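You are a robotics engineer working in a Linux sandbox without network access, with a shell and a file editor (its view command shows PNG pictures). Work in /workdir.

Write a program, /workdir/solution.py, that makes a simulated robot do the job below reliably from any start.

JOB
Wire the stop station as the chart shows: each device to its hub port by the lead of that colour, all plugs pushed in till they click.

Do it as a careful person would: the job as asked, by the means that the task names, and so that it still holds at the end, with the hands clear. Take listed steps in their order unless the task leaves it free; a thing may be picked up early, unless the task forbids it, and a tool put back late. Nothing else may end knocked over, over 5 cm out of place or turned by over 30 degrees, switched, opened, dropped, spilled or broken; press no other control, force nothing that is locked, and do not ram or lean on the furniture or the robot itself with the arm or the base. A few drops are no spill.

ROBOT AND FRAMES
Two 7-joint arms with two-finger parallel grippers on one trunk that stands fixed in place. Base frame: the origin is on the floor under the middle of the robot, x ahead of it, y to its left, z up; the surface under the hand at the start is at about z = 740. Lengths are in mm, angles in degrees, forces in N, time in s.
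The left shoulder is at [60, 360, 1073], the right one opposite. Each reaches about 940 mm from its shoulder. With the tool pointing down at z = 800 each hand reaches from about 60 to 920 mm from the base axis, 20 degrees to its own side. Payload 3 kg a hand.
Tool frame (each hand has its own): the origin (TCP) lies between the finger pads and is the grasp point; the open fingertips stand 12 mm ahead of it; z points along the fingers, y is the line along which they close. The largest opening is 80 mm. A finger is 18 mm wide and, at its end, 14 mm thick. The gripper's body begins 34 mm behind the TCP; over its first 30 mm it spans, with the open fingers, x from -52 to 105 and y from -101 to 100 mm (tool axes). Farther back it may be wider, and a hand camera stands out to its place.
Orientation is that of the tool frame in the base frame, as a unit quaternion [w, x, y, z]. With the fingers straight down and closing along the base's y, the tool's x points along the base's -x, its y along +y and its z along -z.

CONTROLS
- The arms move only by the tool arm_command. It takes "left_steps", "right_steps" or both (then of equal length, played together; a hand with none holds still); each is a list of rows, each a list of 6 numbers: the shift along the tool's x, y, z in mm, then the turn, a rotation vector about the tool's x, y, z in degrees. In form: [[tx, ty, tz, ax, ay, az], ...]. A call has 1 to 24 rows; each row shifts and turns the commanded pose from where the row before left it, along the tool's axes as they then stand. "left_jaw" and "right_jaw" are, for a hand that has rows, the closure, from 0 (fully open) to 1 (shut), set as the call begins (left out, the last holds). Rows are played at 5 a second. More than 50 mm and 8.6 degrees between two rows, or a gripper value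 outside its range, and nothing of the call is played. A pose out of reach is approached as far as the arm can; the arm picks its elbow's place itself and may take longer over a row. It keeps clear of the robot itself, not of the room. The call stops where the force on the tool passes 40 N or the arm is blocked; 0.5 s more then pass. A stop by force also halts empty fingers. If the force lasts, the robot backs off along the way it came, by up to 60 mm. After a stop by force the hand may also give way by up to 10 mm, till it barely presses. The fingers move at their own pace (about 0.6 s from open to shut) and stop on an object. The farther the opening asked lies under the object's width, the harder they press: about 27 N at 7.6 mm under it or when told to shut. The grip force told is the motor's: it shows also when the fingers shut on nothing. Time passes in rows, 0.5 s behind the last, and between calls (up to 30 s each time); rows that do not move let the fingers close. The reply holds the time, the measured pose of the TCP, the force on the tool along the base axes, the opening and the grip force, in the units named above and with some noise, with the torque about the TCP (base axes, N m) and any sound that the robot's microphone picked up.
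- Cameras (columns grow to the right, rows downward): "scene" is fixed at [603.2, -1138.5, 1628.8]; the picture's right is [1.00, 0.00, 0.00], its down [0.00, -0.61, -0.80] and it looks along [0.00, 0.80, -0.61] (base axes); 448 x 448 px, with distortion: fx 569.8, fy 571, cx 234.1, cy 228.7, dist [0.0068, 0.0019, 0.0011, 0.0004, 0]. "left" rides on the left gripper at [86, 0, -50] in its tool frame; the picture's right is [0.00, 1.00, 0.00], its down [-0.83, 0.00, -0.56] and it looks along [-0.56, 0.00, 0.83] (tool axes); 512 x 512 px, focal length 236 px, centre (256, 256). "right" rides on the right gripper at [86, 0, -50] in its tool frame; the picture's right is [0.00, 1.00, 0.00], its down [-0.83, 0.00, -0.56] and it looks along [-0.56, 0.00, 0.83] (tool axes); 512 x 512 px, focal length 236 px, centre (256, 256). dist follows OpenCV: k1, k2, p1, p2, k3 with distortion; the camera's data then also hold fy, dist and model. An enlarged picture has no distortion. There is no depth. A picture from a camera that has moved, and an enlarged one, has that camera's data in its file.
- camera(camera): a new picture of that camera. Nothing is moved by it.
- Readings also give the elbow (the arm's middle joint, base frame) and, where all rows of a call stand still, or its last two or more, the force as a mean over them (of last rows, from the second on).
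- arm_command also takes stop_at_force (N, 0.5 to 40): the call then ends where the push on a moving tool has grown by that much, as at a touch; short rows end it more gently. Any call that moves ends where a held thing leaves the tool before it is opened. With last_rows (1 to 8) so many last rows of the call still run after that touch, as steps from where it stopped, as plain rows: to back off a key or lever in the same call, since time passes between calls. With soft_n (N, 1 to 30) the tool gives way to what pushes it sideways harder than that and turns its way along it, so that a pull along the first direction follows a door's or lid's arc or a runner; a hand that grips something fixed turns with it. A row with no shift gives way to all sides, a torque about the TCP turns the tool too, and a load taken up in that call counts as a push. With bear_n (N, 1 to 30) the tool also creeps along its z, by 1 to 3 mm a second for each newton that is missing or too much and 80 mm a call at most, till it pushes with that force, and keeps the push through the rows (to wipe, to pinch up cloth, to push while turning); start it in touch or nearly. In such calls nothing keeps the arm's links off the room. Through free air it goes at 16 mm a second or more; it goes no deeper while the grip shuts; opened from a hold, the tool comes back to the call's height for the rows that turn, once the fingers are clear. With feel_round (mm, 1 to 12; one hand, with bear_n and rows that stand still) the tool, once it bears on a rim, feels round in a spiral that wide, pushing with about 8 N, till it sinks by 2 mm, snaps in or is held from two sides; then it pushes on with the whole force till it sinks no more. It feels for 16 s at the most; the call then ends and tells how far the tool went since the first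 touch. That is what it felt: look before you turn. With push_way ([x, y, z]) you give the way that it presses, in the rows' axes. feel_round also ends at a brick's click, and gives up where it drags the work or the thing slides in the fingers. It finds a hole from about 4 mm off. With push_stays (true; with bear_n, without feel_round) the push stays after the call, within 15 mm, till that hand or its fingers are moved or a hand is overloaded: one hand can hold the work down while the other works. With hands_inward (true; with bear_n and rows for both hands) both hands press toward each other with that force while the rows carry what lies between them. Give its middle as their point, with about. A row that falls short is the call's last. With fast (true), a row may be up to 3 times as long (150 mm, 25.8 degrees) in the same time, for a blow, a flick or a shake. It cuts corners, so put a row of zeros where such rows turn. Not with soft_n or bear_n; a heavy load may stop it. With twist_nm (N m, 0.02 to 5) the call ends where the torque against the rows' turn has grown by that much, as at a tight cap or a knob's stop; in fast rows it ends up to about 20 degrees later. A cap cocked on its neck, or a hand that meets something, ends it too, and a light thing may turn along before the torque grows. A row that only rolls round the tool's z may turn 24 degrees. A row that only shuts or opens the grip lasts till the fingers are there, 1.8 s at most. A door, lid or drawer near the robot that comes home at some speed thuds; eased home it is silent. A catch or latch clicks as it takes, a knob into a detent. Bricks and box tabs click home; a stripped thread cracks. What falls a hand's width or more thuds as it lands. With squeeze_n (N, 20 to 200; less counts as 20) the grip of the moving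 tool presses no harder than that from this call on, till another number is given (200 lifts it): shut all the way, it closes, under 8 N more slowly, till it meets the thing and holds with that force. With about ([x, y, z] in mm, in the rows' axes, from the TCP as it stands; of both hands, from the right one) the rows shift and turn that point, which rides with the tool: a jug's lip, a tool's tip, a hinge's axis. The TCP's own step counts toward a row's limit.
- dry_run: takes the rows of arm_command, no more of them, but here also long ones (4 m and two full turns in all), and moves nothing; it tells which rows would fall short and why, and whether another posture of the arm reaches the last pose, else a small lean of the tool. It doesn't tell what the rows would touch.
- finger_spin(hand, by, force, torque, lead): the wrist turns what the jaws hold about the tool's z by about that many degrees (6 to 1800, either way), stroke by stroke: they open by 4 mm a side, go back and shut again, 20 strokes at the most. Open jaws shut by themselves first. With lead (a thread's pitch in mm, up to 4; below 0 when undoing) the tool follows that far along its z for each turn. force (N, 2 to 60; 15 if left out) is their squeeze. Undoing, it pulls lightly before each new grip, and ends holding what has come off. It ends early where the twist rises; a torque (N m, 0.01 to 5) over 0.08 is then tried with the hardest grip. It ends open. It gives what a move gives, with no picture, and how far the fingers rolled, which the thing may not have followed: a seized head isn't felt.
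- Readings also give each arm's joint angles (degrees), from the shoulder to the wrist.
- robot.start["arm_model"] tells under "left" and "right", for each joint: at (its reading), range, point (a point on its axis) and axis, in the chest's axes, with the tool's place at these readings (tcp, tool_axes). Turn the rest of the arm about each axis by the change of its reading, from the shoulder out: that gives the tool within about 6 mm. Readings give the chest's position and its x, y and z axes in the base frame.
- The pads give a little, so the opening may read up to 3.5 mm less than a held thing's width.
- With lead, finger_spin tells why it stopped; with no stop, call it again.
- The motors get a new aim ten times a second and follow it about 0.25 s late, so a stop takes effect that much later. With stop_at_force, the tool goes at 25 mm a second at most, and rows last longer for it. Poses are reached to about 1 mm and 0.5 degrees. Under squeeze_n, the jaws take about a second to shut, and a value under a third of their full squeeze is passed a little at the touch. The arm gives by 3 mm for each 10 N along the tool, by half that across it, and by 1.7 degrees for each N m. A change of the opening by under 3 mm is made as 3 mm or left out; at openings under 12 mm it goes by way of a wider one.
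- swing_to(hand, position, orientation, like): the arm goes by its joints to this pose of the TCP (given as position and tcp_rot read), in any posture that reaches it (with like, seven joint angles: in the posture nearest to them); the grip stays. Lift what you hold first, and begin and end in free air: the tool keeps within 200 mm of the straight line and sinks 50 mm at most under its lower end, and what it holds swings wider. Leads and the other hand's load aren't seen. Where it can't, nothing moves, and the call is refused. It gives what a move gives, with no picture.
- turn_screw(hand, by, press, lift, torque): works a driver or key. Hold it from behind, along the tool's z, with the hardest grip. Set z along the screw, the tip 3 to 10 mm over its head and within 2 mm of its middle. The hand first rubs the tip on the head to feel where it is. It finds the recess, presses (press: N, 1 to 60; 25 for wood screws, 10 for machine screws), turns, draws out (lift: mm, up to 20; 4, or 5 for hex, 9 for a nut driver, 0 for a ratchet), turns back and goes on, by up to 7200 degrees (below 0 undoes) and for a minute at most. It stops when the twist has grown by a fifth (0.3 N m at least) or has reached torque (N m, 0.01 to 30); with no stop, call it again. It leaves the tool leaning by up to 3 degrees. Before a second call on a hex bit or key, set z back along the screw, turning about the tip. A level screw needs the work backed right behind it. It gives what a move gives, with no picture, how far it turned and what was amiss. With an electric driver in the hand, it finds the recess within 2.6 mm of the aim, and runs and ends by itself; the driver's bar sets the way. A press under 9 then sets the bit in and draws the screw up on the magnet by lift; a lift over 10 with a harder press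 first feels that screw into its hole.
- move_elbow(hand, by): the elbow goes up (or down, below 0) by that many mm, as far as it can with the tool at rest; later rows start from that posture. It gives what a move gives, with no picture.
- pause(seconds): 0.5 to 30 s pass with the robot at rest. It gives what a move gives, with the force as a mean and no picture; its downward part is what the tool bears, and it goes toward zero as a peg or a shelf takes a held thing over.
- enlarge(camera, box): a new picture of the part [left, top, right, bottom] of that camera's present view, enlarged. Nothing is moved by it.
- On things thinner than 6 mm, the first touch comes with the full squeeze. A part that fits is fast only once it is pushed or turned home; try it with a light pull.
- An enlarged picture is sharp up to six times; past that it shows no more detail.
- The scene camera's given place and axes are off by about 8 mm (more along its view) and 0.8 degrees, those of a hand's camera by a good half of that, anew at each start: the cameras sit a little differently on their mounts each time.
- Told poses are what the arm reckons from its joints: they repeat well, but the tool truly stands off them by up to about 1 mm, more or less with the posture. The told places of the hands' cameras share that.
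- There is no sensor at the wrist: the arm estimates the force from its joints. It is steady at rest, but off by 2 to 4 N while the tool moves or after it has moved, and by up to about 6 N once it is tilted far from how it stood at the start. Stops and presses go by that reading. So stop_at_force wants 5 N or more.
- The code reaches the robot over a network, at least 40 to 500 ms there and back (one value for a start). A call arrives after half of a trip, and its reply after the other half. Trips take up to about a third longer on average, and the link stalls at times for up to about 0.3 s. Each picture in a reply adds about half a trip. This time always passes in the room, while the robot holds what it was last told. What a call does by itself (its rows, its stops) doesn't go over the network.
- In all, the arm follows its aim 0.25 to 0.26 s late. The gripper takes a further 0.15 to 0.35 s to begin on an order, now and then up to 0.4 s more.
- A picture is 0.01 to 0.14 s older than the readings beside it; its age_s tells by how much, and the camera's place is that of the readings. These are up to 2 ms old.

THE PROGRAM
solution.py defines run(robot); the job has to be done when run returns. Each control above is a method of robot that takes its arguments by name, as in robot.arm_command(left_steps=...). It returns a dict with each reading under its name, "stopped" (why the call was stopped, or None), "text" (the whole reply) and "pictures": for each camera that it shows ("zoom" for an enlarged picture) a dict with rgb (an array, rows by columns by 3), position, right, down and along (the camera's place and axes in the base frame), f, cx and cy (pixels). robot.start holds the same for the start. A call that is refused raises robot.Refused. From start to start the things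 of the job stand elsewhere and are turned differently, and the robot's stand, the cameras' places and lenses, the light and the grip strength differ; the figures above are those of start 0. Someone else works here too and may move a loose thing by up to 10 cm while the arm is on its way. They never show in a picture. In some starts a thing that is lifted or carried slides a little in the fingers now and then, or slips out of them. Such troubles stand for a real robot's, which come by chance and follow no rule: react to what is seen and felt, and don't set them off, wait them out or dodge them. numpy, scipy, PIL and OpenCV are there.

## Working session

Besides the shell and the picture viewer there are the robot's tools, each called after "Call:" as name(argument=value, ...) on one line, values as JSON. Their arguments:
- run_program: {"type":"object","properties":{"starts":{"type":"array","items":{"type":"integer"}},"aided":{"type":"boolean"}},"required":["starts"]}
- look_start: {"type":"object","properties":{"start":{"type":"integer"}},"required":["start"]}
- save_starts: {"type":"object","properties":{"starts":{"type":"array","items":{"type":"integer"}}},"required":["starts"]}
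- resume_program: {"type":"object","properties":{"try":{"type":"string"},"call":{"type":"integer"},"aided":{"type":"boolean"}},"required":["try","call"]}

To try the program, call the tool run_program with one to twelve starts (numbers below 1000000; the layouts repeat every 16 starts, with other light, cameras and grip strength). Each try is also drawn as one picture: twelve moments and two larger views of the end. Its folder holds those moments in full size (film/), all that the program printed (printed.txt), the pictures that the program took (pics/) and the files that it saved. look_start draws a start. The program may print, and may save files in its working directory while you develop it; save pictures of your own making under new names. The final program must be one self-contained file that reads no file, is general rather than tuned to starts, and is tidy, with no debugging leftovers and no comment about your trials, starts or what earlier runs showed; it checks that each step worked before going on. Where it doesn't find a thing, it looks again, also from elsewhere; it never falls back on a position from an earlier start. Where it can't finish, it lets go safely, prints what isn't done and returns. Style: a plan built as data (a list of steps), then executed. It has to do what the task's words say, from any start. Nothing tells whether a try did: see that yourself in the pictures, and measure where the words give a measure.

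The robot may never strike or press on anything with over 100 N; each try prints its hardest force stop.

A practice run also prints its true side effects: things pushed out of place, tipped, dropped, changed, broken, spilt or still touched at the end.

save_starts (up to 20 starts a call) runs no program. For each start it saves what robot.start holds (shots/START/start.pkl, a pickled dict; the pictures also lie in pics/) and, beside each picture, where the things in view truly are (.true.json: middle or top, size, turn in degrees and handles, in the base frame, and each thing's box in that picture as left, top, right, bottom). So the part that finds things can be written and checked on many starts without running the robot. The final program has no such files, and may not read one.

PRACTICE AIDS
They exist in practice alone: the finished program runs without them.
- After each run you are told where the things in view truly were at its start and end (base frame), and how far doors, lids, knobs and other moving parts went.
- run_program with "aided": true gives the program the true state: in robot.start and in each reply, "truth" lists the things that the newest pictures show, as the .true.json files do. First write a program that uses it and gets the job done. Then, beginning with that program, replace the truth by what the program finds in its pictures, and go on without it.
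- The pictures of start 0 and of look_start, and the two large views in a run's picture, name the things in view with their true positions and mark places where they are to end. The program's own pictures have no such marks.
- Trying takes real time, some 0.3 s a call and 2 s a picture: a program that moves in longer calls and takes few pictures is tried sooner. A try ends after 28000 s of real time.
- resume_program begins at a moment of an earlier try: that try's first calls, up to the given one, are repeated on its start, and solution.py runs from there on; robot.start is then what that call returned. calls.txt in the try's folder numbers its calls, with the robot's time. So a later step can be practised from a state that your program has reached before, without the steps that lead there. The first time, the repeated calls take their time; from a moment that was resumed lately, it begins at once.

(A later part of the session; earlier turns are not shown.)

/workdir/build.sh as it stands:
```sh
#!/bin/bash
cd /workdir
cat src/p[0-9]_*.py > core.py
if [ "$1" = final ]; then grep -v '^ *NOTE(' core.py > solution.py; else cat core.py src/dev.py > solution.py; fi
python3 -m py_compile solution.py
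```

```bash
cd /workdir && ./build.sh && cat src/p0_head.py src/p1_rail.py src/p2_chart.py
```

```text
"""Wires the stop station as its chart shows.

The hand cameras find the sockets by their labels and read the chart. One hand
lifts a lead by one of its plugs, the other takes the plug that then hangs
below it, and both are pushed in till they click.
"""
from contextlib import suppress
from dataclasses import dataclass, field
from functools import cache
from itertools import permutations, product
from typing import Callable

import cv2
import numpy as np
from scipy import ndimage, optimize
from scipy.linalg import block_diag
from scipy.spatial import cKDTree
from scipy.spatial.transform import Rotation
from scipy.stats import qmc

HANDS = ("left", "right")
SIDE = {"left": 1, "right": -1}
OTHER = {"left": "right", "right": "left"}
COLOURS = ("red", "green", "blue", "yellow", "white")

# The bench and the parts, in mm.
TABLE = 740.0
TABLE_HALF = 640.0              # leads are looked for this far to either side
SOCKET_HEIGHT = 45.0
SOCKET_OFFSETS = np.array([240.0, 165, 80, 40, 0, -40, -80, -165, -240, -315])
IS_PORT = np.abs(SOCKET_OFFSETS) < 100
LABEL_RISE = np.where(IS_PORT, 27.0, 28.2)      # from a socket up to the middle of its label
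LABEL_SIZES = np.where(IS_PORT[:, None], [18.0, 20.0], [46.0, 25.0])
HOUSING_RISE = np.where(IS_PORT, 43.0, 59.0)    # from a socket up to where a hand's brow clears its housing
PLUG_RADIUS = 7.5
PLUG_HALF = 30.0
BODY_FRONT, NUT_FRONT = 10.0, 19.0              # along a plug, from its middle
PLUG_PROFILE = ([-30.1, -30, -19.1, -19, 19, 19.1, 29.5, 29.6], [2.5, 3.5, 4.5, 7.5, 7.5, 5, 5, 0])
# A plug's edges: from and to along it, radius, from and to in degrees round it from the side that faces
# the camera, and how far the way across the edge leans toward the nose.
HELD_EDGES = ((-29.7, -29.7, 2.5, 0, 100, 0), (-19, -19, 4.5, 0, 90, 0), (-18.5, -18.5, 7.5, 0, 160, 0),
              (10, 10, 7.2, 0, 65, 0), (19, 19, 7.4, 0, 65, 0))
RIM_EDGES = ((-18.5, -18.5, 7.5, 95, 155, 0),)
BODY_EDGES = ((-17, 8, 7.45, 88, 88, 0), (-18.5, -18.5, 7.5, 95, 135, -0.5), (10, 10, 7.2, 0, 70, 1))
HANGING_EDGES = BODY_EDGES + ((12, 18, 7.4, 88, 88, 0), (19, 19, 7.4, 0, 70, 1), (29.5, 29.5, 5, 0, 80, 1))
CORD_RADIUS = 2.5
CORD_LENGTH = 375.0
CORD_STEP = 5.0
STANDING_OUT = ((15, 0, 7.5), (40, 0, 7.5), (65, 5, 2.5), (85, 15, 0))      # of a plugged lead: back, sag, radius

# A lead's colour as a multiple of the table's, and how well a plug must match its pattern.
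TINTS = {"red": (1.57, 0.25, 0.20), "green": (0.33, 1.23, 0.52),
         "blue": (0.25, 0.67, 1.44), "yellow": (1.95, 1.47, 0.19)}
WHITE_WARMTH = 1.14             # the white lead's red over its blue
PLUG_MATCH, HELD_MATCH, HANGING_MATCH = 0.62, 0.62, 0.7

# Cells of a chart's row: left and right in lengths of its bar, top and bottom in rows.
NAME_BOX, DIGIT_BOX = (-0.83, 0.01, -0.6, 0.14), (1.04, 1.28, -0.7, 0.26)

# The hands.
FINGER_LINE = 0.29              # tangent of the angle from a hand camera's axis to the fingertips
CORD_GRIP = TABLE + 13.4        # height of the TCP with the fingertips just off the table
PITCH = 20.0                    # a hand leans back by this much to hold a level plug
PLUG_IN_HAND = np.array([9.0, 0.0, -8.0])       # the plug's middle from the TCP: ahead, left, up
PADS = np.array([[0, 45.1, 2.4], [0, -45.1, 2.4]])      # the middles of the open pads, as the camera sees them
PLUG_BOX = [186, 275, 326, 415]                 # the part of a hand's picture that shows its plug
BROW = np.array([-35.0, 0.0, -45.0])            # the point of a hand that comes nearest to a housing
HANDS_APART = 245.0             # the least distance of two upright hands side by side
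STRETCH = (330.0, 797.0)        # least and most from the shoulder to the wrist
ELBOW_OUT = [-76, 47, 104, 129, -48, 73, 52]    # a posture that keeps the wrists bent and apart
WRIST = 207.0                   # from the TCP back to the wrist
WIDE_OPEN, PLUG_OPENING, CORD_OPENING, SHUT = 80.0, 29.0, 20.0, 0.0
ON_PLUG, ON_CORD, ON_ANYTHING = (11.5, 17.0), (1.5, 7.0), (1.5, 24.0)   # least and most that shut fingers read
HAND_BALLS = np.array([[0, y, z, 24] for y in (-80, -40, 0, 40, 80) for z in (-55, -85)]
                      + [[0, 0, z, 55] for z in (-135, -180, -225)] + [[95, 0, -62, 22], [-30, 0, -62, 22]]
                      + [[0, y, -18, 15] for y in (-25, 0, 25)], float)

# A lead that hangs from a hand.
PLUG_HANG = np.array([76.0, 0.0, 366.0])        # from the hanging plug's middle to that of a level, held one
CORD_HANG = np.array([46.0, 0.0, 376.0])        # the same to a hand that pinches the cord at its very end
LONGEST_TAIL = 190.0            # a cord is pinched no farther than this from a plug
UNKNOWN_TAIL = 110.0            # what is reckoned with where no plug is seen
LAYING_SIDE = 290.0             # a lead is laid down from this far aside on, clear of the bows
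CATCH_BACK, CATCH_HEIGHT = 215.0, TABLE + 135.0         # where the plug hangs: back from the rail, and how high
CATCH_YAW = 60.0                # the hand that takes it comes from this far to its own side
CATCH_LOOKS = ((100, 1), (60, 2), (45, 3))      # how far before the plug it stops, and how many looks must agree
CATCH_SLANTS = ((-22, -20), (30, 20))           # least and most that it slants: away from itself, and aside
HANGING_BOX = [126, 95, 386, 355]               # the part of a hand's picture that shows the plug before it
DOWN = np.array([0.0, 0.0, -1.0])

PUSHES = ((24, 5), (28, 8), (30, 11))           # for each go at a socket: the force, and the width of the search

# Where the hands go to look. The first look of all is at the far side of the bench.
STRAIGHT_AHEAD = (780.0, -20.0)
# Back from the rail, aside of its middle, height.
OVERVIEWS = ((240, 20, 300), (200, -80, 280), (220, 110, 270))
# Back from the rail, each hand's distance from its middle, height, yaw, pitch, roll.
SURVEY_POSES = ((185, 150, 170, -5, 30, 0), (100, 190, 160, -30, 0, 0),
                (60, 150, 105, 0, 15, 0), (110, 190, 125, 10, 25, 15))
LABEL_POSES = ((150, 170, 170, 0, 30, 0), (185, 150, 210, 0, 35, 0), (130, 190, 150, -5, 25, 0))
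INSPECTIONS = ((120, 150, 200, 0, 10, 0), (90, 200, 230, -20, 0, 0))


class Trouble(Exception):
    """A step did not work out."""


def heading(yaw):
    return np.array([np.cos(np.radians(yaw)), np.sin(np.radians(yaw))])


def bearing(vector):
    return np.degrees(np.arctan2(vector[..., 1], vector[..., 0]))


def wrap(angle, period=360.0):
    return (angle + period / 2) % period - period / 2


def turned(vectors, angle):
    return vectors @ np.array([heading(angle), heading(angle + 90)])


def at_height(xy, z):
    xy = np.asarray(xy, float)
    return np.concatenate([xy, np.full(xy.shape[:-1] + (1,), float(z))], -1)


def correlation(samples, pattern):
    samples = samples - samples.mean(-1, keepdims=True)
    pattern = pattern - pattern.mean()
    return samples @ pattern / (np.linalg.norm(samples, axis=-1) * np.linalg.norm(pattern) + 1e-6)


def point_tree(points):
    """For distances to these points on the table, of which there may be none."""
    return cKDTree(np.vstack([np.reshape(points, (-1, 2)), [[-1000, 0]]]))


# ---------------------------------------------------------------- pictures

class View:
    """A picture with its camera; `mount` corrects the camera's told pose."""

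    def __init__(self, picture, hand, mount):
        self.rgb = np.asarray(picture["rgb"], np.float32)
        self.hand = hand
        self.focal = float(picture["f"])
        self.centre = np.array([picture["cx"], picture["cy"]], float) - 0.5
        self.told_place = np.array(picture["position"], float)
        self.told_axes = np.array([picture[k] for k in ("right", "down", "along")], float)
        self.correct(mount)

    def correct(self, mount):
        self.place = self.told_place + mount[:3] @ self.told_axes
        self.axes = Rotation.from_rotvec(mount[3:], degrees=True).as_matrix() @ self.told_axes

    def project(self, points):
        local = (np.asarray(points, float) - self.place) @ self.axes.T
        return self.centre + self.focal * local[..., :2] / np.maximum(local[..., 2:], 1e-3)

    def rays(self, pixels):
        return at_height((np.asarray(pixels, float) - self.centre) / self.focal, 1.0) @ self.axes

    def box_around(self, pixel, half):
        """A square part of the picture, as near to this pixel as it fits."""
        half = min(half, len(self.rgb) / 2)
        middle = np.clip(pixel, half, len(self.rgb) - half)
        return [int(edge) for edge in (*(middle - half), *(middle + half))]

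    def clear_of_fingers(self, points):
        local = (points - self.place) @ self.axes.T
        return local[..., 1] < FINGER_LINE * local[..., 2]

    def sample(self, points, image=None):
        """The picture at a grid of points in space, and where it shows them."""
        pixels = self.project(points).astype(np.float32)
        shown = ((pixels > 1) & (pixels < len(self.rgb) - 2)).all(-1)
        image = self.rgb if image is None else image
        return cv2.remap(image, pixels, None, cv2.INTER_LINEAR, borderMode=cv2.BORDER_REPLICATE), shown


def upright_grid(x, ys, zs):
    z, y = np.meshgrid(zs, ys, indexing="ij")
    return np.stack([np.full_like(y, x), y, z], -1)


# ---------------------------------------------------------------- the rail

def find_rail(views):
    """Middles of the ten labels, roughly: the best match of their pattern."""
    step = 2.0
    ys = np.arange(900, -900, -step)
    zs = np.arange(18, -19, -step)
    offsets = np.arange(280, -360, -step)
    pattern = np.zeros((len(zs), len(offsets)), np.float32)
    for offset, (width, height) in zip(SOCKET_OFFSETS, LABEL_SIZES):
        pattern[np.ix_(np.abs(zs) < height / 2, np.abs(offsets - offset) < width / 2)] = 1
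    pattern = cv2.GaussianBlur(pattern, (0, 0), 1.5)
    pattern -= pattern.mean()
    best = (0.0, None)
    for x in np.arange(600, 950, 4.0):
        grid = upright_grid(x, ys, zs + TABLE + SOCKET_HEIGHT + LABEL_RISE.mean())
        match = 0
        for view in views:
            strip, shown = view.sample(grid)
            white = strip.min(-1)
            if shown.mean() > 0.1:
                white = np.where(shown, white - white[shown].mean(), 0).astype(np.float32)
                match = match + cv2.matchTemplate(white, pattern, cv2.TM_CCOEFF_NORMED)[0]
        if np.max(match) > best[0]:
            best = (np.max(match), (x, ys[np.argmax(match)] - offsets[0]))
    if best[0] < 0.3 * len(views):
        raise Trouble("the rail is not seen")
    x, y = best[1]
    return np.stack([np.full(len(LABEL_RISE), x), y + SOCKET_OFFSETS, TABLE + SOCKET_HEIGHT + LABEL_RISE], -1)


def label_pixel(view, middle, size, slack):
    """The pixel at the middle of a white label, if all of it is seen."""
    step = 0.25
    ys = middle[1] - np.arange(-size[0] / 2 - slack - 3, size[0] / 2 + slack + 3, step)
    zs = middle[2] - np.arange(-size[1] / 2 - slack - 3, size[1] / 2 + slack + 3, step)
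    patch, shown = view.sample(upright_grid(middle[0], ys, zs))
    if shown.mean() < 0.8:
        return None
    white = patch.min(-1)
    core = np.ix_(np.abs(zs - middle[2]) < size[1] / 2, np.abs(ys - middle[1]) < size[0] / 2)
    paper, ground = np.percentile(white[core], 88), np.percentile(white, 35)
    _, parts = cv2.connectedComponents((white > 0.58 * paper + 0.42 * ground).astype(np.uint8))
    counts = np.bincount(parts[core].ravel(), minlength=2)[1:]
    if not counts.any():
        return None
    hull = cv2.convexHull(np.argwhere(parts == 1 + counts.argmax())[:, ::-1].astype(np.int32))
    left, top, width, height = cv2.boundingRect(hull)
    moments = cv2.moments(hull)
    whole = (np.abs(np.array([width, height]) * step - size) < 1.5 + 0.04 * size).all()
    if not whole or moments["m00"] < 0.95 * (width - 1) * (height - 1):
        return None
    if not shown[max(top - 4, 0):top + height + 4, max(left - 4, 0):left + width + 4].all():
        return None
    return view.project([middle[0], ys[0] - step * moments["m10"] / moments["m00"],
                         zs[0] - step * moments["m01"] / moments["m00"]])


def pad_pixels(views, pads):
    """The pixels at the middles of a hand's black pads, which stay while all behind them changes."""
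    brightest = np.max([view.rgb.max(-1) for view in views], axis=0)
    parts, _ = ndimage.label(ndimage.binary_opening(brightest < 0.55 * np.median(brightest), iterations=2))
    numbers = [np.bincount(parts[v - 20:v + 20, u - 20:u + 20].ravel())[1:]
               for u, v in views[-1].project(pads).astype(int)]
    if not all(map(len, numbers)):
        raise Trouble("the fingers are not seen")
    return np.array([np.argwhere(parts == counts.argmax() + 1).mean(0)[::-1] for counts in numbers])


def calibrate(views, labels, pads):
    """Fits the labels' places and both cameras' mounts to all views, and to the pads in each hand's last one."""
    def unpack(values):
        x, slope, z = values[12:15]
        ys = values[15:]
        places = np.stack([x + slope * (ys - ys.mean()) / 300, ys, z + LABEL_RISE], -1)
        mounts = dict(zip(HANDS, values[:12].reshape(2, 6)))
        for view in views:
            view.correct(mounts[view.hand])
        return mounts, places

    def errors(values, sightings):
        _, places = unpack(values)
        out = [values[:12] / np.tile([5, 5, 5, 0.8, 0.8, 0.8], 2), (values[13:15] - [0, height]) / [2, 0.3],
               (np.diff(values[15:]) - np.diff(SOCKET_OFFSETS)) / 2]
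        out += [(own[hand][-1].project(pads[hand]) - pads_seen[hand]).ravel() / 0.5 for hand in HANDS]
        for view, indices, pixels in sightings:
            blur = view.focal * (0.0012 + 0.15 / np.linalg.norm(places[indices] - view.place, axis=1))
            out.append(((view.project(places[indices]) - pixels) / blur[:, None]).ravel())
        return np.concatenate(out)

    own = {hand: [view for view in views if view.hand == hand] for hand in HANDS}
    pads_seen = {hand: pad_pixels(own[hand], pads[hand]) for hand in HANDS}
    height = TABLE + SOCKET_HEIGHT
    values = np.concatenate([np.zeros(12), [labels[0, 0], 0, height], labels[:, 1]])
    sightings = []
    for slack in (10, 7, 4):
        values = optimize.least_squares(errors, values, args=(sightings,), loss="cauchy", f_scale=slack / 3).x
        _, labels = unpack(values)
        found = [{i: pixel for i, label in enumerate(zip(labels, LABEL_SIZES))
                  if (pixel := label_pixel(view, *label, slack)) is not None} for view in views]
        sightings = [(view, list(pixels), np.array(list(pixels.values())))
                     for view, pixels in zip(views, found) if pixels]
    NOTE("", [(s[0].hand[0], len(s[1])) for s in sightings])
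    if min(sum(len(s[1]) for s in sightings if s[0].hand == hand) for hand in HANDS) < 6:
        raise Trouble("too few labels are seen")
    return unpack(optimize.least_squares(errors, values, args=(sightings,), loss="cauchy").x)


def find_edge(views, face):
    """The x of the table's front edge, or of the nearest part of the table that is seen."""
    xs = np.arange(face - 480, face - 200, 2.0)
    edges = []
    for view in views:
        grid = np.stack(np.meshgrid(xs, view.place[1] + np.arange(-250, 251, 5.0), indexing="ij"), -1)
        rgb, shown = view.sample(at_height(grid, TABLE))
        seen = shown.all(1)
        profile = np.log(np.median(rgb[seen], axis=1) + 5)
        change = np.linalg.norm(ndimage.gaussian_filter1d(profile, 1.5, axis=0, order=1), axis=1)
        edges.append(xs[seen][change.argmax() if change.max() > 0.012 else 0])
    return max(edges)


# ---------------------------------------------------------------- the chart

@dataclass
class Wire:
    """A row of the chart, with the numbers of its sockets along the rail."""
    colour: str
    device: int
    port: int
    seats: dict = field(default_factory=dict, compare=False)        # by hand: the pose in which its plug clicked

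    def socket(self, hand):
        return (min if hand == "left" else max)(self.device, self.port)

    def hand_at(self, socket):
        return "left" if socket == self.socket("left") else "right"


def hue_of(colour):
    red, green, blue = np.moveaxis(np.asarray(colour), -1, 0)
    return np.degrees(np.arctan2(np.sqrt(3) * (green - blue), 2 * red - green - blue))


def find_bars(view, face):
    """The left and right ends of the chart's coloured bars, on an upright plane behind the rail."""
    grid = upright_grid(face + 220, np.arange(520, -520, -0.7), TABLE + np.arange(330, 0, -0.7))
    rgb, shown = view.sample(grid)
    ratio = cv2.GaussianBlur((rgb + 2) / (np.median(view.rgb, axis=(0, 1)) + 2), (0, 0), 1.0)
    vividness, hue = shown * (ratio.max(-1) > 0.4) * np.ptp(ratio, axis=-1) / ratio.max(-1), hue_of(ratio)
    candidates = {colour: [] for colour in TINTS}
    for colour, level in product(TINTS, (0.45, 0.33, 0.22)):
        parts, _ = ndimage.label((vividness > level) & (np.abs(wrap(hue - hue_of(TINTS[colour]))) < 25))
        for number in np.flatnonzero(np.bincount(parts.ravel())[1:] > 400) + 1:
            points = grid[parts == number]
            middle = points.mean(0)
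            _, spread, (way, *_) = np.linalg.svd(points - middle, full_matrices=False)
            if spread[0] > 7 * spread[1] and abs(way[1]) > 0.8:
                ends = middle + np.outer(np.percentile((points - middle) @ way, [0.5, 99.5]), way)
                candidates[colour].append(ends[np.argsort(-ends[:, 1])])
    bars = min(product(*candidates.values()), key=lambda bars: np.ptp(bars, axis=0).sum(), default=None)
    if bars is None or np.ptp(bars, axis=0)[:, 1].max() > 70:
        raise Trouble("the chart is not seen")
    return dict(zip(TINTS, bars))


def chart_box(view, bars):
    """The part of a picture that shows the chart's rows."""
    left, right = view.project(np.mean(list(bars.values()), axis=0))
    return view.box_around(0.72 * left + 0.28 * right, 1.4 * np.linalg.norm(right - left))


def label_writing(view, near, size, lines):
    """What the label whose border is found about there says, set in one line."""
    step, rim = 0.25, 4
    across, down = (np.arange(half, -half, -step) for half in size / 2 + 5)
    patch = view.sample(upright_grid(near[0], near[1] + across, near[2] + down))[0].mean(-1)
    width, height = (size / step).astype(int) - 2 * rim
    border = np.pad(np.pad(np.zeros((height, width), np.float32), rim, constant_values=1), rim, constant_values=-1)
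    blank = np.log(ndimage.grey_closing(patch, 11) + 20)
    left, top = np.add(cv2.minMaxLoc(cv2.matchTemplate(blank, border, cv2.TM_CCOEFF))[3], 2 * rim)
    paper = patch[top - 1:top + height + 1, left - 1:left + width + 1]
    dark, light = np.percentile(paper, [4, 80])
    ink = np.clip((light - paper) / max(light - dark, 1), 0, 1)
    third = len(ink) // 3
    words = []
    for line in np.split(ink, [third + ink[third:-third].sum(1).argmin()] if lines == 2 else []):
        rows, columns = np.nonzero(line[1:-1, 4:-4] > 0.5)
        if len(rows) < 100:
            raise Trouble("a label cannot be read")
        word = line[rows.min() + 1:rows.max() + 2, columns.min() + 4:columns.max() + 5]
        words += [cv2.resize(word, (32 * word.shape[1] // len(word), 32)), np.zeros((32, 13))]
    return np.hstack(words[:-1]).astype(np.float32)


def same_writing(cells, texts, among, widths, heights):
    """For each cell with light writing, the number of the label that says the same."""
    def likeness(cell, text):
        cell = cv2.GaussianBlur(cell, (0, 0), 1.2)
        patterns = (np.pad(cv2.resize(text, None, fx=width * cell.shape[1] / text.shape[1],
                                      fy=height * len(cell) / len(text), interpolation=cv2.INTER_AREA), 2)
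                    for width, height in product(np.linspace(*widths, 13), np.linspace(*heights, 5)))
        return max(cv2.matchTemplate(cell, pattern, cv2.TM_CCOEFF_NORMED).max() for pattern in patterns)

    numbers = np.flatnonzero(among)
    scores = np.array([[likeness(cell, texts[number]) for number in numbers] for cell in cells])
    rows, columns = optimize.linear_sum_assignment(-scores)
    NOTE((100 * scores[rows, columns]).round(), (100 * np.sort(scores)[:, -2]).round())
    if (scores[rows, columns] < np.maximum(scores.max(1) - 0.03, 0.5)).any():
        raise Trouble("the chart cannot be read")
    return numbers[columns].tolist()


def read_rows(view, bars, texts):
    """The wires that the chart asks for; the row without a coloured bar is the white one."""
    coloured = sorted(bars, key=lambda colour: -bars[colour][:, 2].mean())
    pixels = view.project(np.concatenate([bars[colour] for colour in coloured]))
    grey = view.rgb.mean(-1)

    def cells(mapping, box):
        spots = np.stack(np.meshgrid(np.arange(*box[:2], 0.003), np.arange(*box[2:], 0.012)), -1)
        return [cv2.remap(grey, cv2.perspectiveTransform(spots + [0, row], mapping).astype(np.float32), None,
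                          cv2.INTER_LINEAR) for row in range(len(COLOURS))]

    layouts = []
    for white in range(len(COLOURS)):
        ends = np.array([[end, row] for row in range(len(COLOURS)) if row != white for end in (0, 1)], float)
        mapping, _ = cv2.findHomography(ends, pixels)
        misfit = np.abs(cv2.perspectiveTransform(ends[None], mapping) - pixels).max()
        layouts.append((max(map(np.median, cells(mapping, DIGIT_BOX))) + 10 * misfit, white, mapping))
    _, white, mapping = min(layouts)
    NOTE([(round(float(a)), b) for a, b, c in layouts])
    devices = same_writing([-cell for cell in cells(mapping, NAME_BOX)], texts, ~IS_PORT, (0.76, 0.94), (0.35, 0.6))
    ports = same_writing(cells(mapping, DIGIT_BOX), texts, IS_PORT, (0.35, 0.6), (0.6, 0.76))
    return [Wire(*row) for row in zip(coloured[:white] + ["white"] + coloured[white:], devices, ports)]
```

Call:
run_program(starts=[313,396,357,347,371,329,324,310])

```text
start 313: the program ran to its end; ended at 789 s after 367 calls; force stops 0; side effects: none; picture: runs/052_start313/film.png
truly, at the start (base frame, mm): yellow lead middle [622.0, -119.0, 743.0]; yellow plug middle [729.0, -62.0, 747.0], turned -74.0 degrees; yellow plug middle [743.0, -112.0, 747.0], turned -74.0 degrees; green lead middle [474.0, 316.0, 743.0]; green plug middle [578.0, 378.0, 747.0], turned -72.0 degrees; green plug middle [594.0, 328.0, 747.0], turned -72.0 degrees; red lead middle [628.0, -366.0, 743.0]; red plug middle [715.0, -282.0, 747.0], turned -58.0 degrees; red plug middle [742.0, -326.0, 747.0], turned -58.0 degrees; blue lead middle [545.0, 102.0, 743.0]; blue plug middle [654.0, 153.0, 747.0], turned -78.0 degrees; blue plug middle [665.0, 103.0, 747.0], turned -78.0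 degrees; white lead middle [552.0, 210.0, 743.0]; white plug middle [668.0, 243.0, 747.0], turned -86.0 degrees; white plug middle [671.0, 192.0, 747.0], turned -86.0 degrees
truly, at the end (base frame, mm): yellow lead middle [673.0, 218.0, 768.0]; yellow plug middle [776.0, 324.0, 785.0], turned 89.0 degrees; yellow plug middle [775.0, 125.0, 786.0], turned -91.0 degrees; green lead middle [674.0, 152.0, 766.0]; green plug middle [777.0, 250.0, 785.0], turned -90.0 degrees; green plug middle [777.0, 45.0, 785.0], turned 91.0 degrees; red lead middle [684.0, 43.0, 764.0]; red plug middle [776.0, -80.0, 785.0], turned -90.0 degrees; red plug middle [776.0, 164.0, 785.0], turned 90.0 degrees; blue lead middle [697.0, -25.0, 770.0]; blue plug middle [776.0, 85.0, 786.0], turned -88.0 degrees; blue plug middle [776.0, -155.0, 785.0], turned 91.0 degrees; white lead middle [681.0, -117.0, 781.0]; white plug middle [776.0, -230.0, 785.0], turned 90.0 degrees; white plug middle [776.0, 5.0, 785.0], turned -90.0 degrees; wiring chart middle [1080.0, 114.0, 873.0], turned -109.0 degrees
All leads are plugged in as the chart shows.

start 396: the program ran to its end; ended at 795 s after 356 calls; force stops 0; side effects: none; picture: runs/052_start396/film.png
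truly, at the start (base frame, mm): yellow lead middle [575.0, -60.0, 745.0]; yellow plug middle [692.0, -91.0, 747.0], turned -117.0 degrees; yellow plug middle [668.0, -137.0, 747.0], turned -117.0 degrees; green lead middle [586.0, 333.0, 743.0]; green plug middle [684.0, 402.0, 747.0], turned -67.0 degrees; green plug middle [704.0, 354.0, 747.0], turned -67.0 degrees; red lead middle [647.0, -334.0, 743.0]; red plug middle [746.0, -266.0, 747.0], turned -68.0 degrees; red plug middle [766.0, -315.0, 747.0], turned -68.0 degrees; blue lead middle [658.0, -33.0, 743.0]; blue plug middle [748.0, 46.0, 747.0], turned -62.0 degrees; blue plug middle [774.0, 1.0, 747.0], turned -61.0 degrees; white lead middle [622.0, 236.0, 743.0]; white plug middle [739.0, 262.0, 747.0], turned -90.0 degrees; white plug middle [739.0, 210.0, 747.0], turned -90.0 degrees
truly, at the end (base frame, mm): yellow lead middle [699.0, 151.0, 766.0]; yellow plug middle [777.0, 275.0, 785.0], turned 89.0 degrees; yellow plug middle [777.0, 75.0, 785.0], turned -91.0 degrees; green lead middle [674.0, 102.0, 766.0]; green plug middle [777.0, 200.0, 785.0], turned -90.0 degrees; green plug middle [776.0, -5.0, 786.0], turned 95.0 degrees; red lead middle [682.0, -12.0, 768.0]; red plug middle [776.0, 115.0, 786.0], turned 84.0 degrees; red plug middle [777.0, -130.0, 785.0], turned -90.0 degrees; blue lead middle [687.0, -85.0, 766.0]; blue plug middle [776.0, -205.0, 786.0], turned -89.0 degrees; blue plug middle [777.0, 35.0, 785.0], turned 90.0 degrees; white lead middle [679.0, -160.0, 766.0]; white plug middle [776.0, -46.0, 785.0], turned -89.0 degrees; white plug middle [776.0, -280.0, 786.0], turned 92.0 degrees
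All leads are plugged in as the chart shows.

start 357: the program ran to its end; ended at 784 s after 302 calls; force stops 0; side effects: none; picture: runs/052_start357/film.png
truly, at the start (base frame, mm): yellow lead middle [471.0, -118.0, 743.0]; yellow plug middle [591.0, -127.0, 747.0], turned -107.0 degrees; yellow plug middle [576.0, -177.0, 747.0], turned -107.0 degrees; green lead middle [453.0, 253.0, 743.0]; green plug middle [573.0, 264.0, 747.0], turned -97.0 degrees; green plug middle [567.0, 213.0, 747.0], turned -97.0 degrees; red lead middle [568.0, -248.0, 743.0]; red plug middle [680.0, -291.0, 747.0], turned -123.0 degrees; red plug middle [652.0, -334.0, 747.0], turned -123.0 degrees; blue lead middle [513.0, 33.0, 743.0]; blue plug middle [621.0, -20.0, 747.0], turned -129.0 degrees; blue plug middle [588.0, -60.0, 747.0], turned -129.0 degrees; white lead middle [502.0, 135.0, 743.0]; white plug middle [620.0, 158.0, 747.0], turned -91.0 degrees; white plug middle [619.0, 106.0, 747.0], turned -91.0 degrees
truly, at the end (base frame, mm): yellow lead middle [621.0, 121.0, 778.0]; yellow plug middle [727.0, 25.0, 785.0], turned 90.0 degrees; yellow plug middle [727.0, 225.0, 785.0], turned -90.0 degrees; green lead middle [624.0, 52.0, 766.0]; green plug middle [726.0, 149.0, 786.0], turned -88.0 degrees; green plug middle [726.0, -55.0, 785.0], turned 93.0 degrees; red lead middle [632.0, -61.0, 768.0]; red plug middle [727.0, 65.0, 785.0], turned 89.0 degrees; red plug middle [727.0, -180.0, 785.0], turned -90.0 degrees; blue lead middle [632.0, -136.0, 764.0]; blue plug middle [726.0, -255.0, 785.0], turned 90.0 degrees; blue plug middle [727.0, -15.0, 785.0], turned -90.0 degrees; white lead middle [629.0, -208.0, 769.0];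 white plug middle [727.0, -95.0, 785.0], turned -89.0 degrees; white plug middle [726.0, -330.0, 785.0], turned 90.0 degrees; wiring chart middle [998.0, -99.0, 873.0], turned -75.0 degrees
All leads are plugged in as the chart shows.

start 347: the program ran to its end; ended at 839 s after 341 calls; force stops 0; side effects: none; picture: runs/052_start347/film.png
truly, at the start (base frame, mm): yellow lead middle [528.0, -32.0, 743.0]; yellow plug middle [641.0, -74.0, 747.0], turned -123.0 degrees; yellow plug middle [613.0, -118.0, 747.0], turned -123.0 degrees; green lead middle [688.0, 421.0, 743.0]; green plug middle [809.0, 417.0, 747.0], turned -104.0 degrees; green plug middle [796.0, 367.0, 747.0], turned -104.0 degrees; red lead middle [650.0, -296.0, 743.0]; red plug middle [747.0, -224.0, 747.0], turned -66.0 degrees; red plug middle [768.0, -271.0, 747.0], turned -66.0 degrees; blue lead middle [617.0, 94.0, 743.0]; blue plug middle [731.0, 134.0, 747.0], turned -83.0 degrees; blue plug middle [737.0, 82.0, 747.0], turned -83.0 degrees; white lead middle [556.0, 284.0, 743.0]; white plug middle [670.0, 244.0, 747.0], turned -122.0 degrees; white plug middle [642.0, 200.0, 747.0], turned -122.0 degrees
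truly, at the end (base frame, mm): yellow lead middle [673.0, 170.0, 769.0]; yellow plug middle [777.0, 75.0, 785.0], turned 90.0 degrees; yellow plug middle [776.0, 275.0, 785.0], turned -90.0 degrees; green lead middle [674.0, 103.0, 765.0]; green plug middle [777.0, 200.0, 785.0], turned -90.0 degrees; green plug middle [777.0, -5.0, 785.0], turned 90.0 degrees; red lead middle [682.0, -5.0, 770.0]; red plug middle [777.0, -130.0, 785.0], turned -90.0 degrees; red plug middle [776.0, 115.0, 786.0], turned 91.0 degrees; blue lead middle [682.0, -82.0, 765.0]; blue plug middle [777.0, 35.0, 785.0], turned -90.0 degrees; blue plug middle [777.0, -205.0, 785.0], turned 90.0 degrees; white lead middle [684.0, -167.0, 766.0]; white plug middle [777.0, -280.0, 785.0], turned 90.0 degrees; white plug middle [777.0, -45.0, 785.0], turned -91.0 degrees; wiring chart middle [1103.0, -70.0, 873.0], turned -72.0 degrees
All leads are plugged in as the chart shows.

start 371: the program ran to its end; ended at 784 s after 351 calls; force stops 0; side effects: none; picture: runs/052_start371/film.png
truly, at the start (base frame, mm): yellow lead middle [568.0, -183.0, 743.0]; yellow plug middle [673.0, -124.0, 747.0], turned -74.0 degrees; yellow plug middle [688.0, -174.0, 747.0], turned -74.0 degrees; green lead middle [475.0, 270.0, 743.0]; green plug middle [595.0, 285.0, 747.0], turned -95.0 degrees; green plug middle [591.0, 234.0, 747.0], turned -95.0 degrees; red lead middle [576.0, -320.0, 743.0]; red plug middle [671.0, -246.0, 747.0], turned -65.0 degrees; red plug middle [693.0, -293.0, 747.0], turned -65.0 degrees; blue lead middle [599.0, -28.0, 743.0]; blue plug middle [708.0, 22.0, 747.0], turned -78.0 degrees; blue plug middle [719.0, -29.0, 747.0], turned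 -78.0 degrees; white lead middle [602.0, 136.0, 743.0]; white plug middle [722.0, 125.0, 747.0], turned -108.0 degrees; white plug middle [706.0, 75.0, 747.0], turned -108.0 degrees
truly, at the end (base frame, mm): yellow lead middle [623.0, 120.0, 765.0]; yellow plug middle [727.0, 225.0, 785.0], turned 91.0 degrees; yellow plug middle [727.0, 25.0, 785.0], turned -90.0 degrees; green lead middle [623.0, 53.0, 767.0]; green plug middle [727.0, 150.0, 785.0], turned -90.0 degrees; green plug middle [727.0, -55.0, 785.0], turned 90.0 degrees; red lead middle [633.0, -61.0, 766.0]; red plug middle [727.0, 65.0, 785.0], turned 91.0 degrees; red plug middle [727.0, -180.0, 785.0], turned -90.0 degrees; blue lead middle [646.0, -127.0, 767.0]; blue plug middle [726.0, -15.0, 785.0], turned -89.0 degrees; blue plug middle [727.0, -255.0, 785.0], turned 90.0 degrees; white lead middle [634.0, -214.0, 762.0]; white plug middle [727.0, -95.0, 785.0], turned 90.0 degrees; white plug middle [727.0, -330.0, 785.0], turned -90.0 degrees
All leads are plugged in as the chart shows.

start 329: the program ran to its end; ended at 998 s after 437 calls; force stops 0; side effects: none; picture: runs/052_start329/film.png
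truly, at the start (base frame, mm): yellow lead middle [622.0, -119.0, 743.0]; yellow plug middle [729.0, -62.0, 747.0], turned -74.0 degrees; yellow plug middle [743.0, -112.0, 747.0], turned -74.0 degrees; green lead middle [474.0, 316.0, 743.0]; green plug middle [578.0, 378.0, 747.0], turned -72.0 degrees; green plug middle [594.0, 328.0, 747.0], turned -72.0 degrees; red lead middle [628.0, -366.0, 743.0]; red plug middle [715.0, -282.0, 747.0], turned -58.0 degrees; red plug middle [742.0, -326.0, 747.0], turned -58.0 degrees; blue lead middle [545.0, 102.0, 743.0]; blue plug middle [654.0, 153.0, 747.0], turned -78.0 degrees; blue plug middle [665.0, 103.0, 747.0], turned -78.0 degrees; white lead middle [552.0, 210.0, 743.0]; white plug middle [668.0, 243.0, 747.0], turned -86.0 degrees; white plug middle [671.0, 192.0, 747.0], turned -86.0 degrees
truly, at the end (base frame, mm): yellow lead middle [673.0, 220.0, 766.0]; yellow plug middle [776.0, 325.0, 785.0], turned 88.0 degrees; yellow plug middle [777.0, 125.0, 785.0], turned -90.0 degrees; green lead middle [674.0, 152.0, 768.0]; green plug middle [777.0, 250.0, 785.0], turned -90.0 degrees; green plug middle [777.0, 45.0, 785.0], turned 92.0 degrees; red lead middle [713.0, 40.0, 773.0]; red plug middle [776.0, 165.0, 786.0], turned 97.0 degrees; red plug middle [777.0, -80.0, 785.0], turned -90.0 degrees; blue lead middle [682.0, -39.0, 765.0]; blue plug middle [777.0, 85.0, 785.0], turned 89.0 degrees; blue plug middle [776.0, -155.0, 785.0], turned -90.0 degrees; white lead middle [692.0, -101.0, 766.0]; white plug middle [774.0, 4.0, 785.0], turned 91.0 degrees; white plug middle [776.0, -229.0, 785.0], turned -94.0 degrees; wiring chart middle [1080.0, 114.0, 873.0], turned -109.0 degrees
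Trouble: stopped in row 9 (right hand): the force on the tool changed by as much as was asked; the commanded pose now lies on the row's line, as far along as the tool got.
Trouble: the right hand did not arrive.
Trouble: a red plug has come out.
Trouble: stopped in row 10 (right hand): the force on the tool changed by as much as was asked; the commanded pose now lies on the row's line, as far along as the tool got.
All leads are plugged in as the chart shows.

start 324: the program ran to its end; ended at 655 s after 303 calls; force stops 0; side effects: none; picture: runs/052_start324/film.png
truly, at the start (base frame, mm): yellow lead middle [501.0, -167.0, 743.0]; yellow plug middle [620.0, -188.0, 747.0], turned -112.0 degrees; yellow plug middle [600.0, -236.0, 747.0], turned -112.0 degrees; green lead middle [566.0, 315.0, 743.0]; green plug middle [650.0, 399.0, 747.0], turned -58.0 degrees; green plug middle [680.0, 358.0, 747.0], turned -58.0 degrees; red lead middle [487.0, -253.0, 743.0]; red plug middle [601.0, -292.0, 747.0], turned -122.0 degrees; red plug middle [574.0, -337.0, 747.0], turned -122.0 degrees; blue lead middle [591.0, -3.0, 743.0]; blue plug middle [711.0, 11.0, 747.0], turned -96.0 degrees; blue plug middle [705.0, -41.0, 747.0], turned -96.0 degrees; white lead middle [516.0, 254.0, 747.0]; white plug middle [625.0, 210.0, 747.0], turned 72.0 degrees; white plug middle [593.0, 172.0, 748.0], turned 37.0 degrees
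truly, at the end (base frame, mm): yellow lead middle [622.0, 170.0, 769.0]; yellow plug middle [727.0, 275.0, 785.0], turned 90.0 degrees; yellow plug middle [727.0, 75.0, 785.0], turned -90.0 degrees; green lead middle [624.0, 103.0, 765.0]; green plug middle [727.0, 200.0, 785.0], turned -90.0 degrees; green plug middle [727.0, -5.0, 785.0], turned 90.0 degrees; red lead middle [632.0, -12.0, 768.0]; red plug middle [727.0, 115.0, 785.0], turned 89.0 degrees; red plug middle [727.0, -130.0, 785.0], turned -90.0 degrees; blue lead middle [631.0, -87.0, 766.0]; blue plug middle [727.0, -205.0, 785.0], turned 90.0 degrees; blue plug middle [726.0, 35.0, 785.0], turned -89.0 degrees; white lead middle [628.0, -166.0, 777.0]; white plug middle [726.0, -46.0, 785.0], turned 91.0 degrees; white plug middle [726.0, -280.0, 785.0], turned -90.0 degrees; wiring chart middle [1019.0, 88.0, 873.0], turned -103.0 degrees
All leads are plugged in as the chart shows.

start 310: the program ran to its end; ended at 929 s after 348 calls; force stops 0; side effects: none; picture: runs/052_start310/film.png
truly, at the start (base frame, mm): yellow lead middle [487.0, -214.0, 743.0]; yellow plug middle [605.0, -190.0, 747.0], turned -91.0 degrees; yellow plug middle [604.0, -242.0, 747.0], turned -91.0 degrees; green lead middle [620.0, 398.0, 743.0]; green plug middle [740.0, 379.0, 747.0], turned -111.0 degrees; green plug middle [721.0, 331.0, 747.0], turned -111.0 degrees; red lead middle [596.0, -331.0, 743.0]; red plug middle [714.0, -305.0, 747.0], turned -90.0 degrees; red plug middle [714.0, -357.0, 747.0], turned -90.0 degrees; blue lead middle [601.0, 19.0, 743.0]; blue plug middle [721.0, 16.0, 747.0], turned -104.0 degrees; blue plug middle [709.0, -34.0, 747.0], turned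 -104.0 degrees; white lead middle [560.0, 181.0, 743.0]; white plug middle [679.0, 166.0, 747.0], turned -110.0 degrees; white plug middle [662.0, 117.0, 747.0], turned -110.0 degrees
truly, at the end (base frame, mm): yellow lead middle [623.0, 171.0, 763.0]; yellow plug middle [727.0, 275.0, 785.0], turned 90.0 degrees; yellow plug middle [727.0, 75.0, 785.0], turned -91.0 degrees; green lead middle [624.0, 101.0, 768.0]; green plug middle [727.0, 200.0, 785.0], turned -90.0 degrees; green plug middle [727.0, -5.0, 785.0], turned 91.0 degrees; red lead middle [654.0, 2.0, 786.0]; red plug middle [727.0, 115.0, 785.0], turned -89.0 degrees; red plug middle [726.0, -130.0, 785.0], turned 90.0 degrees; blue lead middle [648.0, -83.0, 770.0]; blue plug middle [726.0, -205.0, 785.0], turned 89.0 degrees; blue plug middle [726.0, 35.0, 785.0], turned -91.0 degrees; white lead middle [631.0, -156.0, 763.0]; white plug middle [727.0, -45.0, 785.0], turned -90.0 degrees; white plug middle [726.0, -280.0, 785.0], turned 91.0 degrees; wiring chart middle [1016.0, -31.0, 873.0], turned -73.0 degrees
Trouble: the red lead does not lie as it did.
All leads are plugged in as the chart shows.
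```

```bash
cd /workdir && python3 sm.py 052 2>&1 | tail -40; cat tr.sh; wc -l runs/052_start329/trace.txt; ls runs/052_start329
```

```text
start310 (6) OK 
    45:white-Tl(0.0) * * 95:yellow-Tr(1.4) * * 145:blue-Cl(50) * * 218:green-Tl(0.5) * * 270:red-Tr(2.8) 
    !274 take_lead the red lead does not lie as it did 
    281:red-Cr(50) * *
start313 (9) OK 
    44:yellow-Tr(0.0) * * 128:red-Tr(0.1) * * 180:white-Tl(1.7) * * 230:green-Tl(0.1) * * 291:blue-Cr(60) * *
start324 (4) OK 
    45:blue-Tl(0.1) * * 95:white-Tl(0.0) * * 145:green-Tl(0.1) * * 198:red-Tr(0.4) * * 257:yellow-Tr(2.7) * *
start329 (9) OK 
    44:yellow-Tr(0.0) * * 100:red-Tr(0.1) * * 152:blue-Tr(0.8) 
    !161 hoist stopped in row 9 (right hand): the force on the tool changed by as much as was asked; the commanded pose now lie
    [pop 164] 
    !166 clear_hands the right hand did not arrive 
    170:white-Cl(50) * * 
    !243 inspect a red plug has come out 
    [pop 249] 
    !253 hoist stopped in row 10 (right hand): the force on the tool changed by as much as was asked; the commanded pose now li
    262:red-Cl(70) * * 340:blue-Tr(0.8) * * 390:green-Tl(0.1) * *
start347 (11) OK 
    43:blue-Tl(0.1) * * 94:green-Tl(0.7) * * 145:yellow-Tl(0.4) * * 197:red-Cr(30) * * 274:white-Cl(30) * *
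start357 (5) OK 
    44:blue-Tl(0.0) * * 102:green-Tl(0.0) * * 154:red-Tr(2.1) * * 205:white-Tl(2.5) * * 256:yellow-Tl(1.1) * *
start371 (3) OK 
    44:yellow-Tr(0.0) * * 103:blue-Cr(30) * * 182:red-Tr(1.1) * * 235:white-Cl(140) * * 305:green-Tl(0.0) * *
start396 (12) OK 
    43:white-Tl(0.0) * * 107:yellow-Cl(60) * * 179:blue-Cr(70) * * 249:green-Tl(0.1) * * 303:red-Tr(2.2) * *
tr_ () 
{ 
    awk -v a=$2 -v b=$3 '/^[0-9]+ /{n=$1} n>=a && n<=b' runs/$1/trace.txt | grep -v 'enlarge\|FIT\|camera' | cut -c1-${4:-170}
}
688 runs/052_start329/trace.txt
calls.txt
film
film.png
log.pkl
pics
printed.txt
solution.py
trace.txt
```

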